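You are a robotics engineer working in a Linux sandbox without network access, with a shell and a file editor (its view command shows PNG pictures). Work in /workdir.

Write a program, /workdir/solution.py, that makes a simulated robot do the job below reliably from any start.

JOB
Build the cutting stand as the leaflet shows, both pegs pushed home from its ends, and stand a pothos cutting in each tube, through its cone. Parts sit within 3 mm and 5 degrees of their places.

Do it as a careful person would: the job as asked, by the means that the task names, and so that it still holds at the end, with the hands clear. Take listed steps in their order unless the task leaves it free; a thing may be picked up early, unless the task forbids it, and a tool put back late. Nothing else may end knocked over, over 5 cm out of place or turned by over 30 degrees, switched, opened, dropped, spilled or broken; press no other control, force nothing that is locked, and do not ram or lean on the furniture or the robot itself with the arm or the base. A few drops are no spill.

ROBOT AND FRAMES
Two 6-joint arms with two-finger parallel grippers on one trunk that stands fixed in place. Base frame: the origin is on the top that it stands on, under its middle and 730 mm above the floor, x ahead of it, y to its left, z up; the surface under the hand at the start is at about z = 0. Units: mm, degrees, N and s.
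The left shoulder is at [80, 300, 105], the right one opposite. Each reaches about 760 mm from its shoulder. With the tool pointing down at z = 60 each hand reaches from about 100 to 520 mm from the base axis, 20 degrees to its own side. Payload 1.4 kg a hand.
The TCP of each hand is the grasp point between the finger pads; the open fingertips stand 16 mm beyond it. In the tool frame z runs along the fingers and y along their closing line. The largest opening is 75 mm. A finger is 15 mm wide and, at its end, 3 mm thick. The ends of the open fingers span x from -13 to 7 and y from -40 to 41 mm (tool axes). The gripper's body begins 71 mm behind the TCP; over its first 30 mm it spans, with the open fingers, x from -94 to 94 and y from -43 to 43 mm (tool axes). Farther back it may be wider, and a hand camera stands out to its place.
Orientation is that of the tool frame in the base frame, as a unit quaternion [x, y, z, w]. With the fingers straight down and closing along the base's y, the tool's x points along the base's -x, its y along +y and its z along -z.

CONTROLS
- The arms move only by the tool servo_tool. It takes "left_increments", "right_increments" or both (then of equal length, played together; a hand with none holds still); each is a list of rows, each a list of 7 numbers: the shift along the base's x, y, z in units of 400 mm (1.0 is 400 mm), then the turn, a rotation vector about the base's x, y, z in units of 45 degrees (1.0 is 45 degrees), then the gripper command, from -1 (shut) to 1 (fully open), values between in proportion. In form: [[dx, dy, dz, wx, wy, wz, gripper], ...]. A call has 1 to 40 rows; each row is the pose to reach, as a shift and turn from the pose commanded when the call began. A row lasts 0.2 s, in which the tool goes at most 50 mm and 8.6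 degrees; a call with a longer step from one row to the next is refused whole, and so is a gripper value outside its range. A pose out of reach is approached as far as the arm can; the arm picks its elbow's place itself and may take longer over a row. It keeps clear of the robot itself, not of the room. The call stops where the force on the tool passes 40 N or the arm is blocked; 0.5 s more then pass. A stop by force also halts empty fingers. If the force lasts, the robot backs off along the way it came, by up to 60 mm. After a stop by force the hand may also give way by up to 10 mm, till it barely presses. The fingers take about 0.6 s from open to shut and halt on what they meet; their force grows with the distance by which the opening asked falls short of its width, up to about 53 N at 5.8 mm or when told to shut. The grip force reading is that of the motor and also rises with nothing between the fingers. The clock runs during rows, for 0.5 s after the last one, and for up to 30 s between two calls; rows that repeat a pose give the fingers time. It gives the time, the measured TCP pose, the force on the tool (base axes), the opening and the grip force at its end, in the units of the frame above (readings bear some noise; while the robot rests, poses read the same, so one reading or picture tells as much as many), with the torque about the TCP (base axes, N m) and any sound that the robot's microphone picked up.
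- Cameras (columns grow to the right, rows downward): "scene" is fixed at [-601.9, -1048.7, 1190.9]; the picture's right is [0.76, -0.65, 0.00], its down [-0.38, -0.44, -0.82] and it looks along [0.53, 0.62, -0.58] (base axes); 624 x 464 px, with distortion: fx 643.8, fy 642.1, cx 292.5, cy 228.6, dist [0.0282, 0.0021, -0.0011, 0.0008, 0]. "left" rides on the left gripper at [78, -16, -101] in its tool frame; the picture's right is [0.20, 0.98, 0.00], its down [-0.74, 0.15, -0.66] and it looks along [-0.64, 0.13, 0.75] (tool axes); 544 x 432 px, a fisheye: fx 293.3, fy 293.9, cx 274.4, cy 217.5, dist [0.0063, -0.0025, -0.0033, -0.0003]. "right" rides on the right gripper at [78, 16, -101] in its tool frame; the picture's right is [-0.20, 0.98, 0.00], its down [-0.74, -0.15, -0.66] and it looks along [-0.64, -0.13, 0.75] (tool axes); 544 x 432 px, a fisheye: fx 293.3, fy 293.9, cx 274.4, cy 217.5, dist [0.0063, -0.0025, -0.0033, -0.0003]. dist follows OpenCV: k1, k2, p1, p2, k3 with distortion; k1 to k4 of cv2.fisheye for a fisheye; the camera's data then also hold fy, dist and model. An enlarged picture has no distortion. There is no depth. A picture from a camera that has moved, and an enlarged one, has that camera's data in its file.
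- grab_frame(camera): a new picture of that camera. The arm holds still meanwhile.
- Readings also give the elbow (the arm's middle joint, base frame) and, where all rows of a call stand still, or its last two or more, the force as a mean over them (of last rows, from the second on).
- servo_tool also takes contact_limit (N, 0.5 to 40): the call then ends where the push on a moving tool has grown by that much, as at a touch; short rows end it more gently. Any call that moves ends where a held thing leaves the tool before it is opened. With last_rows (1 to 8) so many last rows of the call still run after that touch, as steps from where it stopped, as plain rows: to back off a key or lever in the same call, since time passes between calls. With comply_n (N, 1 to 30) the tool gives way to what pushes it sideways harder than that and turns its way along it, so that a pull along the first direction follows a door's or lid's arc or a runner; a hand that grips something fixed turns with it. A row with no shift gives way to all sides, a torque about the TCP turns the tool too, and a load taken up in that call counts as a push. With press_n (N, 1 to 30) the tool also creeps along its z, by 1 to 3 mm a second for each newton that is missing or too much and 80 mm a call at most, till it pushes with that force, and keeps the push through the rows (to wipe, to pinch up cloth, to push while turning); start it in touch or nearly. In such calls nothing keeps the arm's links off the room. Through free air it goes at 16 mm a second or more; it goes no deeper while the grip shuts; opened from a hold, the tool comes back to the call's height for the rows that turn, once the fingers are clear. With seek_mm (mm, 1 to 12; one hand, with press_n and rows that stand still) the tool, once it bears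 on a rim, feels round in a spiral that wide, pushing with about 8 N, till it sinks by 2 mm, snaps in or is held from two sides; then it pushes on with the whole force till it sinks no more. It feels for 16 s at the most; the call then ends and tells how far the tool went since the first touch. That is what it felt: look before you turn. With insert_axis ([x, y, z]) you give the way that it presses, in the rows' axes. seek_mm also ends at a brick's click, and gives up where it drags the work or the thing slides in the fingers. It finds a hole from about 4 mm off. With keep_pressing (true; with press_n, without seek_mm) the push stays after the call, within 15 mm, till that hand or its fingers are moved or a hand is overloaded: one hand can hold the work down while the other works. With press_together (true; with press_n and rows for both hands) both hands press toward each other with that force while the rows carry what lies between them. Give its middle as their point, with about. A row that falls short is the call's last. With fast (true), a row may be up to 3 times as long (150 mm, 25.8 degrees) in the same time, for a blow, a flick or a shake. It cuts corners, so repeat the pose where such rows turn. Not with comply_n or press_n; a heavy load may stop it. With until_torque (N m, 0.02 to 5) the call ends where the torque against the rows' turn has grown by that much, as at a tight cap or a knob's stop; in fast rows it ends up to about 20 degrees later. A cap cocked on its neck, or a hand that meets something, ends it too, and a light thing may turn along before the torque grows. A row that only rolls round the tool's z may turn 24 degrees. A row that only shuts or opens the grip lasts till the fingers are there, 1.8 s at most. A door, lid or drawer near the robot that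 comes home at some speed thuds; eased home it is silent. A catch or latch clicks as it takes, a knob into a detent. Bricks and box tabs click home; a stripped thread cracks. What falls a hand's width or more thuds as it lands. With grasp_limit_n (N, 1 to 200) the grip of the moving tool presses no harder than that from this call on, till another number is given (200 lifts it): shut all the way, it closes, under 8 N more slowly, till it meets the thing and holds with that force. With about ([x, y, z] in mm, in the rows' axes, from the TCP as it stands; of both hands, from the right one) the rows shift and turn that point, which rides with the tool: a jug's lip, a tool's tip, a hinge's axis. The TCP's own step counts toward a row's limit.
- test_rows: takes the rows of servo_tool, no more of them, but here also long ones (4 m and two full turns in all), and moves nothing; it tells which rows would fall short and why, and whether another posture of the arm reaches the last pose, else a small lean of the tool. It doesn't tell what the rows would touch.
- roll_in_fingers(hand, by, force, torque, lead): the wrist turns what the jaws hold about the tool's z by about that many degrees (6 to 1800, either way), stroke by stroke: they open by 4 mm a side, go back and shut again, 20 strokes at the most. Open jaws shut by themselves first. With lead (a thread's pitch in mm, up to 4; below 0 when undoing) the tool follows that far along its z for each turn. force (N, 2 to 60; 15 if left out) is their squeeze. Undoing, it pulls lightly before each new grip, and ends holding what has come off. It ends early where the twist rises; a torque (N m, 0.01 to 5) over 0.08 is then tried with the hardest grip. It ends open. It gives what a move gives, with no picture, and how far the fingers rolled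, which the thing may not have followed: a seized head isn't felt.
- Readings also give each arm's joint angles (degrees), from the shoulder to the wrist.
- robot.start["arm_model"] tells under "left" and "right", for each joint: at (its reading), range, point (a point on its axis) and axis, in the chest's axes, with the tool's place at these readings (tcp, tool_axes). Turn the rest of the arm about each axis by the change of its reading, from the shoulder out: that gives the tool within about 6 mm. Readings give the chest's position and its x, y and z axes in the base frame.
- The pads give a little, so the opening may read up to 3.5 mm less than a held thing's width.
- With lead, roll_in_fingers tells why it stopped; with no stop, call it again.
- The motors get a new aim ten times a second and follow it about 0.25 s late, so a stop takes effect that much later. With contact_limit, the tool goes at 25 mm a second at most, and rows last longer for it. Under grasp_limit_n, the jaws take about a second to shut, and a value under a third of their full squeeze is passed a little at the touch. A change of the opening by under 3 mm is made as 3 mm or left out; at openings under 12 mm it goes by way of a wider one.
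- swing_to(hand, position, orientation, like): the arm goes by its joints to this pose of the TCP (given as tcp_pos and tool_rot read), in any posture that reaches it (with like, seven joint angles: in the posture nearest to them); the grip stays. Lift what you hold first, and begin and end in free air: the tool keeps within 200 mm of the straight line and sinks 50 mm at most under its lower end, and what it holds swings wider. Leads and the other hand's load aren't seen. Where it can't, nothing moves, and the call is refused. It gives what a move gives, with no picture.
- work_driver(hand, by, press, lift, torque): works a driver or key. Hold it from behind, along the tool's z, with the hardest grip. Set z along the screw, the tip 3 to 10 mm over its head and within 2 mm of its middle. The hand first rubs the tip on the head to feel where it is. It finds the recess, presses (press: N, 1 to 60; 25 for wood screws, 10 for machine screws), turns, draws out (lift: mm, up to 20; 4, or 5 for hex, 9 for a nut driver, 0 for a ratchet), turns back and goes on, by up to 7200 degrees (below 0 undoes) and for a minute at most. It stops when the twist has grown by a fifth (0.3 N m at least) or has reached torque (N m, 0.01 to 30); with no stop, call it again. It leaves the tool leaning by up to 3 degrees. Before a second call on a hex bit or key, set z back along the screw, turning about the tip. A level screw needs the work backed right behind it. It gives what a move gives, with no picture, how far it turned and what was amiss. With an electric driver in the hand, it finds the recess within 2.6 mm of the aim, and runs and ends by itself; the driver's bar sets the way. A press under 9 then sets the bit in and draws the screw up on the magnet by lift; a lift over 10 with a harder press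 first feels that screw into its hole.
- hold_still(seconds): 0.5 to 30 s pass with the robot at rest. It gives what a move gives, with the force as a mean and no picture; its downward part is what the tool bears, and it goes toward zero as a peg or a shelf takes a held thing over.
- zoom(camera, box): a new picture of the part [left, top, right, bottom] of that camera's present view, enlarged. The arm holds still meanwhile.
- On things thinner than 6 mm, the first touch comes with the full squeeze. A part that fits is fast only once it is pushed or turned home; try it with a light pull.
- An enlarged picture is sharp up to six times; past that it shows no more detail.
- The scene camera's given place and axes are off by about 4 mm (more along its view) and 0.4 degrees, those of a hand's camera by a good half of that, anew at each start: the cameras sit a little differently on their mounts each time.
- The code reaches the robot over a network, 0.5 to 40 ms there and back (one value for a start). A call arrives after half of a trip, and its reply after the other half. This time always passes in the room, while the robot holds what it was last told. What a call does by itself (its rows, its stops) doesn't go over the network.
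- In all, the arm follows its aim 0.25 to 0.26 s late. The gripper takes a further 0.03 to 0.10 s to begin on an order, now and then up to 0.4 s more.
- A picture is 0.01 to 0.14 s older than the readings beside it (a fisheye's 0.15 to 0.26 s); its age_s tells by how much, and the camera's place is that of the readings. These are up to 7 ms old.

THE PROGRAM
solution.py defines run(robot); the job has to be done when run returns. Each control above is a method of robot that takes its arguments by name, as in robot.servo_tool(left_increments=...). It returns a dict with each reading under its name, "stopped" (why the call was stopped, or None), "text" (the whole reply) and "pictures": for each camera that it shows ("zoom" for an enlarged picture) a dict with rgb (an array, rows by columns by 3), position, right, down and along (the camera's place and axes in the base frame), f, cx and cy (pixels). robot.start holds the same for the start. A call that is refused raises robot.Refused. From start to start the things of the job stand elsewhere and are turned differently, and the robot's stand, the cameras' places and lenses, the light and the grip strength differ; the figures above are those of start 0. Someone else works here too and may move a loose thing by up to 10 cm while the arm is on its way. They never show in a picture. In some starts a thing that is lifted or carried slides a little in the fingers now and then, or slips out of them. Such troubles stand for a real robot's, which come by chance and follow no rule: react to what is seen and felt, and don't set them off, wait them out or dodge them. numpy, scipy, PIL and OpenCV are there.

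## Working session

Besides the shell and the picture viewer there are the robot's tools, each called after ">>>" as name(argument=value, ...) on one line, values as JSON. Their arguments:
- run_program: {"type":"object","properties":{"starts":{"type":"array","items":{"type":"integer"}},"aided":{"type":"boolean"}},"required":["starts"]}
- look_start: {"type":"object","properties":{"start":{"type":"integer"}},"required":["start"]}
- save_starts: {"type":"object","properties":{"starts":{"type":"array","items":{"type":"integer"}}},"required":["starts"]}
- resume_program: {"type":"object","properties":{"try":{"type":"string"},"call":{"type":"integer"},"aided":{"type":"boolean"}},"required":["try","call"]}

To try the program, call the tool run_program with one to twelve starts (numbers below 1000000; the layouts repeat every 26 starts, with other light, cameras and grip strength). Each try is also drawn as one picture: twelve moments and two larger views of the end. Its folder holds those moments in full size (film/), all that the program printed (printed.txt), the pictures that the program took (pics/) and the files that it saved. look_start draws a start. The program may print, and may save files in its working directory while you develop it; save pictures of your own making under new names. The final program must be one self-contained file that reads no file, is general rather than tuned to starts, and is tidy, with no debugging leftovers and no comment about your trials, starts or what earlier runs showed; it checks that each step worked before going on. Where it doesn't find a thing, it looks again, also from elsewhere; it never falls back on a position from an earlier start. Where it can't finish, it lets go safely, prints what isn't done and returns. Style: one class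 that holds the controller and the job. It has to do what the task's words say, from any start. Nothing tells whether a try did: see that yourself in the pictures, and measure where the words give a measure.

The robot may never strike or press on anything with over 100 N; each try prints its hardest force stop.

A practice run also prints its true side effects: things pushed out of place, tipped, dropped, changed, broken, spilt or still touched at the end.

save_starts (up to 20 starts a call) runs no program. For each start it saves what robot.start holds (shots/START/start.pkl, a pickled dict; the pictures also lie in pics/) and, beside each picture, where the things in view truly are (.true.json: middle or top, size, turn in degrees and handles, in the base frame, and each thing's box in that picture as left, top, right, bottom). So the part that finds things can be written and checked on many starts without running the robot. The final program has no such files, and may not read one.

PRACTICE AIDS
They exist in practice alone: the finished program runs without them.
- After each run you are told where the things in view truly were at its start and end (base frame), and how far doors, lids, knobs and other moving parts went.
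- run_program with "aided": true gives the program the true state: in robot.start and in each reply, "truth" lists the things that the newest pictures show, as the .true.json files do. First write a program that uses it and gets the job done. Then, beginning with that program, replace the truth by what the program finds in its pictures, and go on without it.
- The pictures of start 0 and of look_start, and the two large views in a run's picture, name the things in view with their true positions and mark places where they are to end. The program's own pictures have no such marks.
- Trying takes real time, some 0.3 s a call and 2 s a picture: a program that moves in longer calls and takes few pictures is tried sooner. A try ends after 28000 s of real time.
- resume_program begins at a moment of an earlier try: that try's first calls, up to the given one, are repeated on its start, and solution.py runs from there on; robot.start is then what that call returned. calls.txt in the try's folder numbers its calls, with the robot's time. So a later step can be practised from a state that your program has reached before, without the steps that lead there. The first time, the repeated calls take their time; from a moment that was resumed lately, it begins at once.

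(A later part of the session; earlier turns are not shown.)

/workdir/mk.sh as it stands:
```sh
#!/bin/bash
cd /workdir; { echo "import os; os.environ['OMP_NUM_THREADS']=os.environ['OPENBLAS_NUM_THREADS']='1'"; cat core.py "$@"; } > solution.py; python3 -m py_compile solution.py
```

```bash
cd /workdir; ls; wc -l core.py dev*.py mk.sh
```

```text
__pycache__
core.py
dev.py
dev_b.py
dev_collect.py
dev_probe.py
dev_s.py
dev_x.py
lib.py
mk.sh
pics
runs
sheet.py
shots
solution.py
start0
state
tmp
vis.py
  1834 core.py
   103 dev.py
     7 dev_b.py
    35 dev_collect.py
    24 dev_probe.py
     6 dev_s.py
    16 dev_x.py
     2 mk.sh
  2027 total
```

```bash
cd /workdir; sed -n 1,520p core.py
```

```text
"""Builds the cutting stand of the leaflet and stands a pothos cutting in each tube.

Lengths are in mm, angles in degrees, poses are 4 x 4 matrices in the base frame.
"""
from types import SimpleNamespace as Record

import cv2
import numpy as np
from scipy.spatial.transform import Rotation

# ---------------------------------------------------------------- poses


def shift(x=0.0, y=0.0, z=0.0):
    x, y, z = np.broadcast_arrays(x, y, z)
    T = np.tile(np.eye(4), x.shape + (1, 1))
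    T[..., 0, 3], T[..., 1, 3], T[..., 2, 3] = x, y, z
    return T


def turn(axis, angle):
    a = np.radians(angle)
    i, j = {'x': (1, 2), 'y': (2, 0), 'z': (0, 1)}[axis]
    T = np.tile(np.eye(4), np.shape(a) + (1, 1))
    T[..., i, i] = T[..., j, j] = np.cos(a)
    T[..., j, i] = np.sin(a)
    T[..., i, j] = -np.sin(a)
    return T


def flat(x, y, yaw=0.0):
    return shift(x, y) @ turn('z', yaw)


def yaw_of(T):
    return np.degrees(np.arctan2(T[..., 1, 0], T[..., 0, 0]))


def inverse(T):
    out = T.copy()
    out[..., :3, :3] = np.swapaxes(T[..., :3, :3], -1, -2)
    out[..., :3, 3:] = -out[..., :3, :3] @ T[..., :3, 3:]
    return out


def apply(T, points):
    points = np.asarray(points, float)
    if points.ndim == 1:
        return T[..., :3, :3] @ points + T[..., :3, 3]
    return points @ np.swapaxes(T[..., :3, :3], -1, -2) + T[..., None, :3, 3]


def twist(d):
    """The pose for a shift and a rotation vector."""
    d = np.asarray(d, float)
    T = shift(d[..., 0], d[..., 1], d[..., 2])
    T[..., :3, :3] = Rotation.from_rotvec(np.radians(d[..., 3:])).as_matrix()
    return T


def untwist(T):
    return np.concatenate([T[..., :3, 3], np.degrees(Rotation.from_matrix(T[..., :3, :3]).as_rotvec())], -1)


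def axes(x, y, z, origin=(0, 0, 0)):
    u, _, v = np.linalg.svd(np.array([x, y, z], float).T)
    T = shift(*origin)
    T[:3, :3] = u @ v
    return T


def norm(v):
    return np.linalg.norm(v, axis=-1)


def unit(v):
    return v / np.maximum(norm(v), 1e-9)[..., None]


def grid(*ranges):
    return np.stack(np.meshgrid(*ranges, indexing='ij'), -1).reshape(-1, len(ranges))


def span(limit, step):
    return np.arange(-int(limit / step), int(limit / step) + 1) * float(step)


# ---------------------------------------------------------------- solids


def box(centre, size, rounding=0.0):
    """A box whose upright edges may be rounded, as far as a cylinder."""
    return Record(T=shift(*centre), half=np.array(size, float) / 2, rounding=rounding)


def drum(z0, z1, radius):
    return box((0, 0, (z0 + z1) / 2), (2 * radius, 2 * radius, z1 - z0), radius)


def rod(a, b, radius):
    a, b = np.array(a, float), np.array(b, float)
    z = unit(b - a)
    x = unit(np.cross(z, np.eye(3)[np.argmin(abs(z))]))
    return moved([drum(0, norm(b - a), radius)], axes(x, np.cross(z, x), z, a))[0]


def moved(solids, T, grow=0.0):
    return [Record(T=T @ s.T, half=s.half + grow, rounding=max(s.rounding + grow, 0) if s.rounding else 0) for s in solids]


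def corners(solids):
    return np.vstack([apply(s.T, grid((-1, 1), (-1, 1), (-1, 1)) * s.half) for s in solids])


def distance(solid, points):
    p = abs((points - solid.T[:3, 3]) @ solid.T[:3, :3]) - solid.half
    x, y, z = p[:, 0] + solid.rounding, p[:, 1] + solid.rounding, p[:, 2]
    side = np.hypot(np.maximum(x, 0), np.maximum(y, 0)) + np.minimum(np.maximum(x, y), 0) - solid.rounding
    return np.hypot(np.maximum(side, 0), np.maximum(z, 0)) + np.minimum(np.maximum(side, z), 0)


def balls(solids, step, margin=0.0):
    """Spheres (x, y, z, radius) that fill solids."""
    out = []
    for s in solids:
        r = min(s.half.min(), step)
        p = grid(*[np.linspace(r - h, h - r, int(np.ceil(2 * (h - r) / (1.5 * step) - 1e-6)) + 1) for h in s.half])
        if s.rounding > r:
            core = np.clip(p[:, :2], s.rounding - s.half[:2], s.half[:2] - s.rounding)
            p[:, :2] = core + unit(p[:, :2] - core) * np.minimum(norm(p[:, :2] - core), s.rounding - r)[:, None]
        out.append(np.c_[apply(s.T, p), np.full(len(p), r + margin)])
    return np.vstack(out)


def free_share(eye, points, solids):
    """The share of the way from the eye to each point that lies before the first solid."""
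    out = np.ones(len(points))
    for s in solids:
        e = (eye - s.T[:3, 3]) @ s.T[:3, :3]
        d = (points - eye) @ s.T[:3, :3] + 1e-9
        a, b = (-s.half - e) / d, (s.half - e) / d
        near, far = np.minimum(a, b).max(1), np.maximum(a, b).min(1)
        if s.rounding >= s.half[:2].max():
            dd, de = (d[:, :2] ** 2).sum(1), d[:, :2] @ e[:2]
            root = np.sqrt(np.maximum(de ** 2 - dd * (e[:2] @ e[:2] - s.rounding ** 2), 0))
            near, far = np.maximum(near, (-de - root) / dd), np.minimum(far, (root - de) / dd)
        out = np.where((near < far) & (far > 0), np.minimum(out, near), out)
    return out


def hidden(eye, points, solids):
    return free_share(eye, points, solids) < 1


# ---------------------------------------------------------------- the arms

SIDE = {'left': 1, 'right': -1}
OTHER = {'left': 'right', 'right': 'left'}
LOW = np.array([-148, -88, 2, -88, -88, -118.0])
HIGH = np.array([148, 118, 175, 88, 88, 118.0])
FULL_OPENING = 75.0
FINGER = np.array([(16, -8), (8, -15), (-6, -29), (-20, -44), (-32, -59), (-48, -95), (-60, -95)], float)
LINKS = [
    [drum(-105, 0, 42), box((15, 0, 0), (80, 76, 76))],
    [drum(55, 230, 36), box((-15, 0, 255), (125, 96, 130))],
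    [box((-52, 0, 125), (70, 56, 190)), box((-60, 0, 245), (66, 72, 66))],
    [box((-66, 0, 74), (72, 66, 70)), box((0, 0, 30), (64, 64, 30))],
]
POLE = [drum(0, 45, 54), rod((0, 0, 40), (-8, 0, 110), 36), rod((0, 0, 90), (-130, 0, 800), 26)]

WALL = [box((200, 0, 400), (400, 3000, 800))]

# What calibration finds for an arm: joint zeros, the camera on its mount, the foot, sag per N m, play.
ZEROS, MOUNT, FOOT, SAG, PLAY = slice(0, 6), slice(6, 12), slice(12, 18), slice(18, 22), 22
ERROR_MEAN = np.r_[np.zeros(18), 0.065, 0.1, 0.45, 1.25, 0.14]
ERROR_SPREAD = np.r_[1, 1, 1, 1.5, 1.5, 4, 2.5, 2.5, 2.5, 0.25, 0.25, 0.25, 0.7, 0.7, 0.7, 0.6, 0.6, 1e-3, 0.03, 0.08, 0.15, 0.4, 0.03]

# The joints stick within about this many degrees of their aim; a fading shake of the aim centres them on it.
FRICTION = np.array([0.5, 0.75, 0.85, 0.75, 0.6, 0.5])
SHAKE = FRICTION * (1, -1, 1, -1, 1, 1)
FADING, GENTLE = np.r_[np.linspace(3, 0.8, 16), 0], np.r_[np.full(10, 1.5), 1.2, 0.8, 0]
# Degrees that each joint gives way per N m.
GIVE = np.array([0.72, 0.78, 0.82, 6.2, 7.0, 5.7])


def frames(foot, a):
    """The frames of the turret, upper arm, forearm, wrist and tool for joint angles a."""
    turret = foot @ shift(z=105) @ turn('z', a[..., 0])
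    upper = turret @ shift(x=20) @ turn('y', a[..., 1])
    fore = upper @ shift(z=264) @ turn('y', a[..., 2])
    wrist = fore @ shift(-60, 0, 245) @ turn('y', a[..., 3])
    tool = wrist @ shift(z=74) @ turn('x', a[..., 4]) @ turn('z', a[..., 5]) @ shift(44, 0, 166.3)
    return turret, upper, fore, wrist, tool


def joints_for(foot, T):
    """The joint angles for tool poses; not a number beyond reach."""
    T = inverse(foot) @ T
    w = apply(T, (-44, 0, -166.3))
    yaw = np.degrees(np.arctan2(w[..., 1], w[..., 0]))
    M = turn('z', -yaw) @ T
    pitch = np.arctan2(M[..., 0, 2], M[..., 2, 2]) % (2 * np.pi)
    out, up = norm(w[..., :2]) - 20 - 74 * np.sin(pitch), w[..., 2] - 105 - 74 * np.cos(pitch)
    fore = np.hypot(245, 60)
    cosine = (out ** 2 + up ** 2 - 264 ** 2 - fore ** 2) / (2 * 264 * fore)
    bend = np.arccos(np.where(abs(cosine) <= 1, cosine, np.nan))
    shoulder = np.arctan2(out, up) - np.arctan2(fore * np.sin(bend), 264 + fore * np.cos(bend))
    elbow = bend + np.arctan2(60, 245)
    return np.degrees(np.stack([np.radians(yaw), shoulder, elbow, pitch - shoulder - elbow,
                                -np.arcsin(np.clip(M[..., 1, 2], -1, 1)), np.arctan2(M[..., 1, 0], M[..., 1, 1])], -1))


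def gravity_torques(a, payload=0.0):
    """N m on the shoulder, the elbow and the two wrist joints."""
    _, upper, fore, wrist, tool = frames(np.eye(4), a)
    masses = [(1.24, apply(upper, (0, 0, 132))), (0.85, apply(fore, (-30, 0, 122))), (0.46, apply(wrist, (-50, 0, 64))),
              (0.55, apply(tool, (-40, 0, -90))), (payload, tool[..., :3, 3])]
    hinges = [(f[..., :3, 3], f[..., :3, 1]) for f in (upper, fore, wrist)] + [(apply(wrist, (0, 0, 74)), wrist[..., :3, 0])]
    return np.stack([sum(0.00981 * m * ((c - p)[..., 0] * axis[..., 1] - (c - p)[..., 1] * axis[..., 0]) for m, c in masses[j:])
                     for j, (p, axis) in enumerate(hinges)], -1)


def joint_errors(errors, a, payload=0.0):
    """How far the links stand from what the motors read, without the play."""
    out = np.zeros(np.shape(a)) + errors[ZEROS]
    out[..., 1:5] += errors[SAG] * gravity_torques(a, payload)
    return out


def finger_thickness(z):
    return 3 + 0.35 * (16 - z)


def hand_solids(hand, opening, camera=True):
    out = [box((-43, 0, -73), (104, 88, 26)), moved([drum(-197, -85, 30)], shift(x=-44))[0], box((-85, 0, -98), (22, 34, 26))]
    for side in (-1, 1):
        out.append(box((-43, side * (opening / 2 + 14), -60), (104, 30, 24)))
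        for (z0, _), (z1, back) in zip(FINGER[:-2], FINGER[1:-1]):
            t = finger_thickness(z1)
            out.append(box(((back + 7) / 2, side * (opening + t) / 2, (z0 + z1) / 2), (7 - back, t, z0 - z1)))
    if camera:
        out += [box((83, -17 * SIDE[hand], -107), (30, 30, 30)), rod((-20, 0, -120), (80, -16 * SIDE[hand], -108), 7)]
    return out


def hand_balls(hand, opening):
    solids = hand_solids(hand, opening)
    out = [balls(solids[:3] + solids[-2:], 16, 4), balls([solids[3], solids[9]], 13, 2)]
    for z in (16, 10, 3, -5, -14, -24, -35, -47):
        back = np.interp(-z, -FINGER[:, 0], FINGER[:, 1])
        x = np.linspace(back, 7, int((7 - back) / 14) + 2)
        y = opening / 2 + finger_thickness(z)
        out.append(grid(x, (-y, -opening / 2, opening / 2, y), (z,), (0,)))
    return np.vstack(out)


def nearer_hand(points):
    return 'left' if points[:, 1].mean() > 0 else 'right'


def parked(hand):
    return np.array([70 * SIDE[hand], -8, 62, 75, 0, 0.0])


LINK_BALLS = [balls(link, 36, 9) for link in LINKS]

# ---------------------------------------------------------------- shapes
# A shape has sharp edges (points with tangents), round walls (a pose, and z0, r0, z1, r1 along its axis) and solids.


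def line(a, b, trim=0.8):
    a, b = np.array(a, float), np.array(b, float)
    s = np.arange(trim, norm(b - a) - trim + 1e-6, 0.7)
    return np.c_[a + s[:, None] * unit(b - a), np.tile(unit(b - a), (len(s), 1))]


def loop(points, trim=0.8):
    return np.vstack([line(a, b, trim) for a, b in zip(points, points[1:] + points[:1])])


def rectangle(x, y, z, length, width, trim=0.8):
    return loop([(x + i * length / 2, y + j * width / 2, z) for i, j in ((-1, -1), (1, -1), (1, 1), (-1, 1))], trim)


def circle(x, y, z, radius):
    t = np.linspace(0, 2 * np.pi, int(9 * radius), endpoint=False)
    return np.c_[x + radius * np.cos(t), y + radius * np.sin(t), z + 0 * t, -np.sin(t), np.cos(t), 0 * t]


def cuboid(solid, trim=1.5):
    """The twelve edges of a box."""
    out = []
    for k, along in enumerate(np.eye(3)):
        for p in grid(*[(0,) if j == k else (-1, 1) for j in range(3)]):
            out.append(line(apply(solid.T, (p - along) * solid.half), apply(solid.T, (p + along) * solid.half), trim))
    return np.vstack(out)


def shape(edges, solids, walls=(), level=None, tint=None, yaws=(0,), clear=False):
    """Level, tint and yaws tell how to find it from above: the height of its outline and its contrast to the table."""
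    return Record(edges=np.vstack(edges), solids=solids, walls=[(np.eye(4), wall) for wall in walls],
                  level=level, tint=tint, yaws=yaws, opaque=[] if clear else solids)


def moved_edges(edges, T):
    return np.c_[apply(T, edges[:, :3]), edges[:, 3:] @ T[:3, :3].T]


def joined(members):
    """One shape of several, each with its pose."""
    out = shape([moved_edges(form.edges, T) for form, T in members], [s for form, T in members for s in moved(form.solids, T)], yaws=CROSSWISE)
    out.walls = [(T @ W, wall) for form, T in members for W, wall in form.walls]
    out.opaque = [s for form, T in members for s in moved(form.opaque, T)]
    return out


def upright_shape():
    body, top, foot = box((0, 0, 46), (13.7, 53.5, 61.7)), box((0, 0, 94.5), (13.7, 29.3, 36.6)), box((0, 0, 8), (13.7, 29.3, 15.6))
    edges = np.vstack([cuboid(body), cuboid(top), cuboid(foot)])
    seam = (abs(abs(edges[:, 2] - 46) - 31) < 1.5) & (abs(edges[:, 1]) < 17) & (abs(edges[:, 5]) < 0.5)
    holes = [loop([(x, -5.6, 92.3), (x, 5.6, 92.3), (x, 5.6, 103.4), (x, -5.6, 103.4)]) for x in (-6.85, 6.85)]
    return shape([edges[~seam]] + holes, [body, top, foot], level=113, tint=WALNUT, yaws=np.arange(0, 180, 10))


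def cone_shape():
    edges = [circle(0, 0, z, radius) for z, radius in ((0.2, 9.7), (12, 15.6), (21, 22), (29.5, 22), (30, 19))]
    solids = [drum(21.1, 29.5, 21.7), drum(16.5, 21.1, 18.7), drum(12.1, 16.5, 15.6), drum(4, 12.1, 11), drum(0, 4, 9.6)]
    return shape(edges, solids, [(0, 9.7, 5, 11.4), (5, 11.4, 12, 11.4), (12, 15.6, 21, 22), (21, 22, 28.5, 22)], level=30, tint=WHITE)


def block_shape(size, tint, yaws, trim=4):
    solid = box((0, 0, size[2] / 2), size)
    return shape([cuboid(solid, trim)], [solid], level=size[2], tint=tint, yaws=yaws)


MORTISES = (-172, 172)
HOLES = (-108, -36, 36, 108)
SLOT_Y = -35
WALNUT, PINE, WHITE, GREEN = (0, 0.5, 0), (0.25, 0.6, 0), (0.6, 0, 0), (0, 0, 0.4)
CROSSWISE = np.arange(-150, -29, 3)
PEG = [box((-13.7, 0, 8.5), (18.4, 15.45, 16.3)), box((9.1, 0, 5.1), (27.2, 9.85, 8.4))]
LEAFLET = moved([box((0, 0, 150), (420, 2, 300))], shift(z=5) @ turn('x', -30))
STEM = 160
LEAF = shift(0, 17, 182) @ turn('x', -40)
CUTTING_OUTLINE = np.vstack([(0, 0, 0), (0, 0, STEM), apply(LEAF, [
    (0, 0, 0), (16, 0, 4), (23, 0, 18), (18, 0, 36), (0, 0, 62), (-18, 0, 36), (-23, 0, 18), (-16, 0, 4), (0, 0, 0)])])

SHAPES = {
    'board': shape([rectangle(0, 0, 24, 399.9, 96, 5), rectangle(0, SLOT_Y, 24, 70.8, 5.7)]
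                   + [rectangle(x, 0, 24, 14.55, 30.55) for x in MORTISES] + [circle(x, 0, 24, 15.6) for x in HOLES],
                   [box((0, 0, 12), (400, 96, 24))], level=24, tint=WALNUT, yaws=np.arange(-130, -49, 1.5)),
    'rail': shape([rectangle(0, 0, z, 399.9, 53.85, 5) for z in (15, 0.1)]
                  + [rectangle(x, 0, 15, 14.95, 30.95) for x in MORTISES] + [circle(x, 0, 15, 15.9) for x in HOLES],
                  [box((0, 0, 7.5), (400, 54, 15))], level=15, tint=WALNUT, yaws=np.arange(-180, 0, 1.5)),
    'upright': upright_shape(),
    'peg': shape([cuboid(s, 2) for s in PEG], PEG, level=9.3, tint=PINE, yaws=np.arange(0, 360, 10)),
    'plate': block_shape((69.6, 4.5, 32), PINE, CROSSWISE, 1.5),
    'tube': shape([circle(0, 0, z, radius) for z, radius in ((105, 15.05), (105, 12.7), (101.8, 15.05), (5, 12), (0.8, 13.6))],
                  [drum(0, 105, 15)], [(5, 15, 100, 15)], level=105, clear=True),
    'cone': cone_shape(),
    'cutting': shape([circle(0, 0, 0, 2.7)], [drum(0, STEM, 2.7), rod((0, 0, STEM), LEAF[:3, 3], 2.5)]
                     + moved([box((0, 0, 22), (44, 8, 40)), box((0, 0, 50), (20, 8, 20))], LEAF), [(0, 2.7, STEM, 2.7)]),
    'rack': block_shape((210, 64, 24), PINE, CROSSWISE),
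    'block': block_shape((232, 52, 46), PINE, CROSSWISE),
    'carton': block_shape((122, 58, 186), GREEN, np.arange(-125, -54, 3)),
    'leaflet': shape([cuboid(LEAFLET[0])], LEAFLET + [box((0, 76, 1), (420, 152, 2)), box((0, 110, 65), (420, 76, 130))],
                     level=5, tint=WHITE, yaws=np.arange(-114, -65, 1.5)),
}

# ---------------------------------------------------------------- the job


def part(anchors, yaws, leans, depths, width, opening, symmetry=1, lift=25, force=200, closed=0, roll=0, upright=90):
    """A family of grips on a part, as tool poses in its frame. An anchor (x, z, cost) is the point between the pads.

    Lift is how far the part is raised when taken, closed the opening that is asked for to hold it.
    A lean of more than upright costs more, as the hand's camera then sees little of the seat.
    """
    anchor, yaw, lean, depth = grid(np.arange(len(anchors)), yaws, leans, depths).T
    x, z, cost = np.array(anchors, float)[anchor.astype(int)].T
    cost = cost + depth / 8 + np.maximum(abs(lean) - upright, 0) / 15
    if closed:
        slant = np.radians(90 - abs(lean))
        depth = 16 + 7 * abs(np.tan(slant)) - (16 - depth) / np.cos(slant)
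    grips = shift(x, 0, z) @ turn('y', roll) @ turn('z', yaw) @ turn('y', 180 - lean) @ shift(z=-depth)
    return Record(grips=grips, cost=cost, width=width, opening=opening, force=force, closed=closed,
                  symmetry=turn('z', np.arange(0, 360, 360 / symmetry)), lift=lift)


ALONG_STEM = (-135, -120, -105, -90, -75, -60, 45, 60, 75, 90, 105, 120, 135)
# The first family of each kind is the usual one; the others serve in tight spots and for parts that have fallen over.
GRIPS = {
    'upright': [part([(0, 66, 0), (0, 84, 0.4), (0, 100, 1)], (90,), np.arange(-80, 81, 10), (0,), 14, 36, 2, lift=35),
                part([(0, 62, 0)], (0,), np.arange(-130, 131, 5), (10.5, 12.5, 15), 54, 75, 2)],
    'rail': [part([(0, 8, 0), (-35, 8, 1), (35, 8, 1), (-70, 8, 3), (70, 8, 3)], (0,), np.arange(-60, 61, 6), (6, 9, 12), 54, 75, 2)],
    'peg': [part([(-14, 9, 0), (-14, 12, 1)], (0, 180), np.arange(-70, 71, 7), (7, 9.5, 12), 16, 32),
            part([(-14, 9, 0.5)], (0, 180), np.arange(-180, 180, 9), (9.5, 12, 15), 16, 25),
            part([(0, 5, 1)], (90, 270), np.arange(-180, 180, 9), (9, 12, 15, 18), 46, 58),
            part([(6, 5, 1), (14, 5, 1.5)], (0, 180), np.arange(-70, 71, 7), (12, 14, 17), 10, 20)],
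    'plate': [part([(0, 25, 0), (0, 28, 0.8)], (90,), np.arange(20, 65, 2), (4, 7, 10), 70, 75, lift=28),
              part([(0, 22, 1)], (90,), np.arange(-135, 136, 5), (8, 14, 16, 18), 70, 75, lift=28)],
    'tube': [part([(0, 98, 0)], (0,), np.arange(-70, 81, 10), (1, 5), 30, 52, 24, force=25, upright=35),
             part([(0, 96, 0.5), (0, 70, 1)], (0,), np.arange(-130, 131, 10), (2, 7), 30, 42, 24, force=25)],
    'cone': [part([(0, 26, 0)], (0,), np.arange(-70, 81, 10), (0, 6), 44, 64, 24, force=25, upright=35),
             part([(0, 25, 1)], (0,), np.arange(-180, 180, 10), (3, 10, 14), 44, 54, 24, force=25)],
    'cutting': [part([(0, 142, 0), (0, 130, 0.6)], np.arange(0, 360, 15), ALONG_STEM, (4, 8, 11, 13.5), 5.4, 22, lift=30, closed=4.5),
                part([(0, z, 1 + abs(z - 130) / 50) for z in range(15, 160, 20)], np.arange(0, 360, 15), ALONG_STEM,
                     (9, 13.5), 5.4, 15, lift=30, closed=4.5)],
}
# One finger behind a peg's head and the other behind its tenon squeeze the peg home.
SQUEEZE = part([(-14, 9.5, 0), (-14, 11, 0.5), (-14, 12.5, 1)], (90, 270), np.arange(-42, 43, 6), (16,), 32, 70, roll=-6)


def entry(depth, push, slides=((0, 0, 0, 0),), tilt=(0, 0), last=0, lookout=(0, 0, 0), foot=((0, 0, 0),), frame=np.eye(4)):
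    """How a part goes into its seat: how deep, with what push, and how far short of it the hand lets go.

    A tight fit is begun tilted, so that one corner dips in, and slides over the rim through points (x, y, push along x, push along y).
    The z of the frame is the way out. From the lookout, beside the way in, the hand measures both; the foot goes in first.
    """
    return Record(depth=depth, push=push, slides=np.array(slides, float), tilt=np.array(tilt, float), last=last,
                  lookout=shift(*lookout), foot=np.array(foot, float), frame=frame)


ENTRIES = {
    'upright': entry(15, 2.5, [(-2.5, -3.5, 0, 0), (2, -3.5, 2, 0), (0, -3.5, -0.8, 0), (0, -3.5, 0, 0), (0, 2, 0, 1.5)], (3, 3.5)),
    'rail': entry(36, 4.5, [(-2.5, -3.5, 0, 0), (6, -3.5, 2, 0), (-6, -3.5, -2, 0), (0, -3.5, 0, 0), (0, 5, 0, 2)], (0, -3.5),
                  lookout=(0, 0, 10), foot=[(x, 0, 0) for x in MORTISES]),
    'peg': entry(27, 1.2, [(-2, 0, 0, 0), (2, 0, 2, 0), (0, 0, -0.8, 0)], (5, 0), 16, (0, 0, 10), [(22, 0, 4)],
                 axes((0, 1, 0), (0, 0, -1), (-1, 0, 0), (22, 0, 4))),
    'plate': entry(10, 2, [(-2, -3.5, 0, 0), (3.5, -3.5, 1, 0), (0.5, -3.5, 0.5, 0), (0.5, 3.5, 0.5, 1)], (5, 2.5),
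                   lookout=(0, -20, 0), frame=turn('z', 90)),
    'tube': entry(83, 1.2),
    'cone': entry(12, 1),
    'cutting': entry(118, 0.2, last=2),
}
HOVER, FAIR_COST = 48, 11
WEIGHTS = {'rail': 0.18, 'upright': 0.04, 'plate': 0.09, 'tube': 0.05}
ANY_YAW = turn('z', np.arange(0, 360, 15))
# How parts can lie when they have fallen over, those first that are the soonest put right.
TUMBLES = {
    'upright': [turn('y', 90)],
    'peg': [turn('x', 90), turn('x', -90), turn('y', -90), turn('x', 180)],
    'plate': [turn('x', -90), turn('x', 90)],
    'tube': [turn('y', 90)],
    'cone': [turn('y', 60), turn('y', 90), turn('x', 180)],
}


def rests(kind):
    """The poses in which a thing can rest on the origin, the proper one first."""
    out = [np.eye(4)]
    for R in TUMBLES.get(kind, ()):
        points = apply(R, SHAPES[kind].edges[:, :3])
        out.append(shift(*-(points.min(0) + points.max(0) * (1, 1, 0)) * (0.5, 0.5, 1)) @ R)
    return out


def lying(T):
    """How a cutting is set down: it keeps its roll and lies as low as it can."""
    roll = np.degrees(np.arctan2(T[2, 1], -T[2, 0]))
    poses = turn('y', np.arange(45, 135)) @ turn('z', -roll) @ shift(z=-STEM / 2)
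    heights = apply(poses, CUTTING_OUTLINE)[..., 2]
    i = (-heights.min(1)).argmin()
    return shift(z=5 - heights[i].min()) @ poses[i]


# The leaflet's steps, with the seats in the frame of the base board.
STEPS = [
    ('upright', [shift(x, 0, 9) for x in MORTISES]),
    ('rail', [shift(z=86)]),
    ('peg', [turn('z', yaw) @ shift(-174.5, 0, 101) for yaw in (0, 180)]),
    ('plate', [shift(0, SLOT_Y, 14)]),
    ('tube', [shift(x, 0, 18) for x in HOLES]),
    ('cone', [shift(x, 0, 111) for x in HOLES]),
    ('cutting', [shift(x, 0, 23) for x in HOLES]),
]

# What stands on the table: how many, and the least score and share of edges that tell one.
INVENTORY = {'board': (1, 0.3, 0.55), 'leaflet': (1, 0.25, 0.5), 'block': (1, 0.45, 0.35), 'carton': (1, 0.2, 0.45), 'rail': (1, 0.35, 0.6),
             'rack': (1, 0.28, 0.4), 'cone': (4, 0.55, 0.4), 'peg': (2, 0.45, 0.4), 'tube': (4, 0.25, 0.5), 'cutting': (4, 0.7, 0)}
IN_RACK = [('upright', shift(-75, 0, 7)), ('upright', shift(-15, 0, 7)), ('plate', shift(60, 0, 12))]

# ---------------------------------------------------------------- pictures

WIDE = (110, 10, 440, 290)
STANDING, LOOSE, SLIDING = (5, 5, 1, 0.5, 0.5, 5), (5, 5, 1.2, 2, 2, 5), (2, 0.6, 2, 0.7, 2.5, 0.7)


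def camera_pose(picture):
    return axes(picture['right'], picture['down'], picture['along'], picture['position'])


def lens_pixels(lens, X):
    """Where points of a camera's frame fall in its plain picture."""
    k = lens['dist']
    if lens['model'] == 'fisheye':
        angle = np.arctan2(norm(X[..., :2]), X[..., 2])
        xy = unit(X[..., :2]) * (angle * (1 + k[0] * angle ** 2 + k[1] * angle ** 4))[..., None]
    else:
        xy = X[..., :2] / np.maximum(X[..., 2:], 1)
        xy = xy * (1 + k[0] * (xy ** 2).sum(-1, keepdims=True))
    return xy * lens['f'] + (lens['cx'], lens['cy'])


def make_view(picture, C, blockers):
    image = cv2.GaussianBlur(picture['rgb'].astype(np.uint16) * 64, (0, 0), 0.8)
    return Record(image=image, f=picture['f'], C=C, centre=np.array([picture['cx'], picture['cy']]),
                  size=np.array(image.shape[1::-1]), blockers=blockers)


def tones(view):
    """How light, how warm and how green each pixel is."""
    r, g, b = cv2.split(cv2.log(view.image.astype(np.float32) / 64 + 10))
    return cv2.merge([(r + g + b) / 3, r - b, g - np.maximum(r, b)])


def pixels(view, X):
    return X[..., :2] / np.maximum(X[..., 2:], 1e-2) * view.f + view.centre
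```

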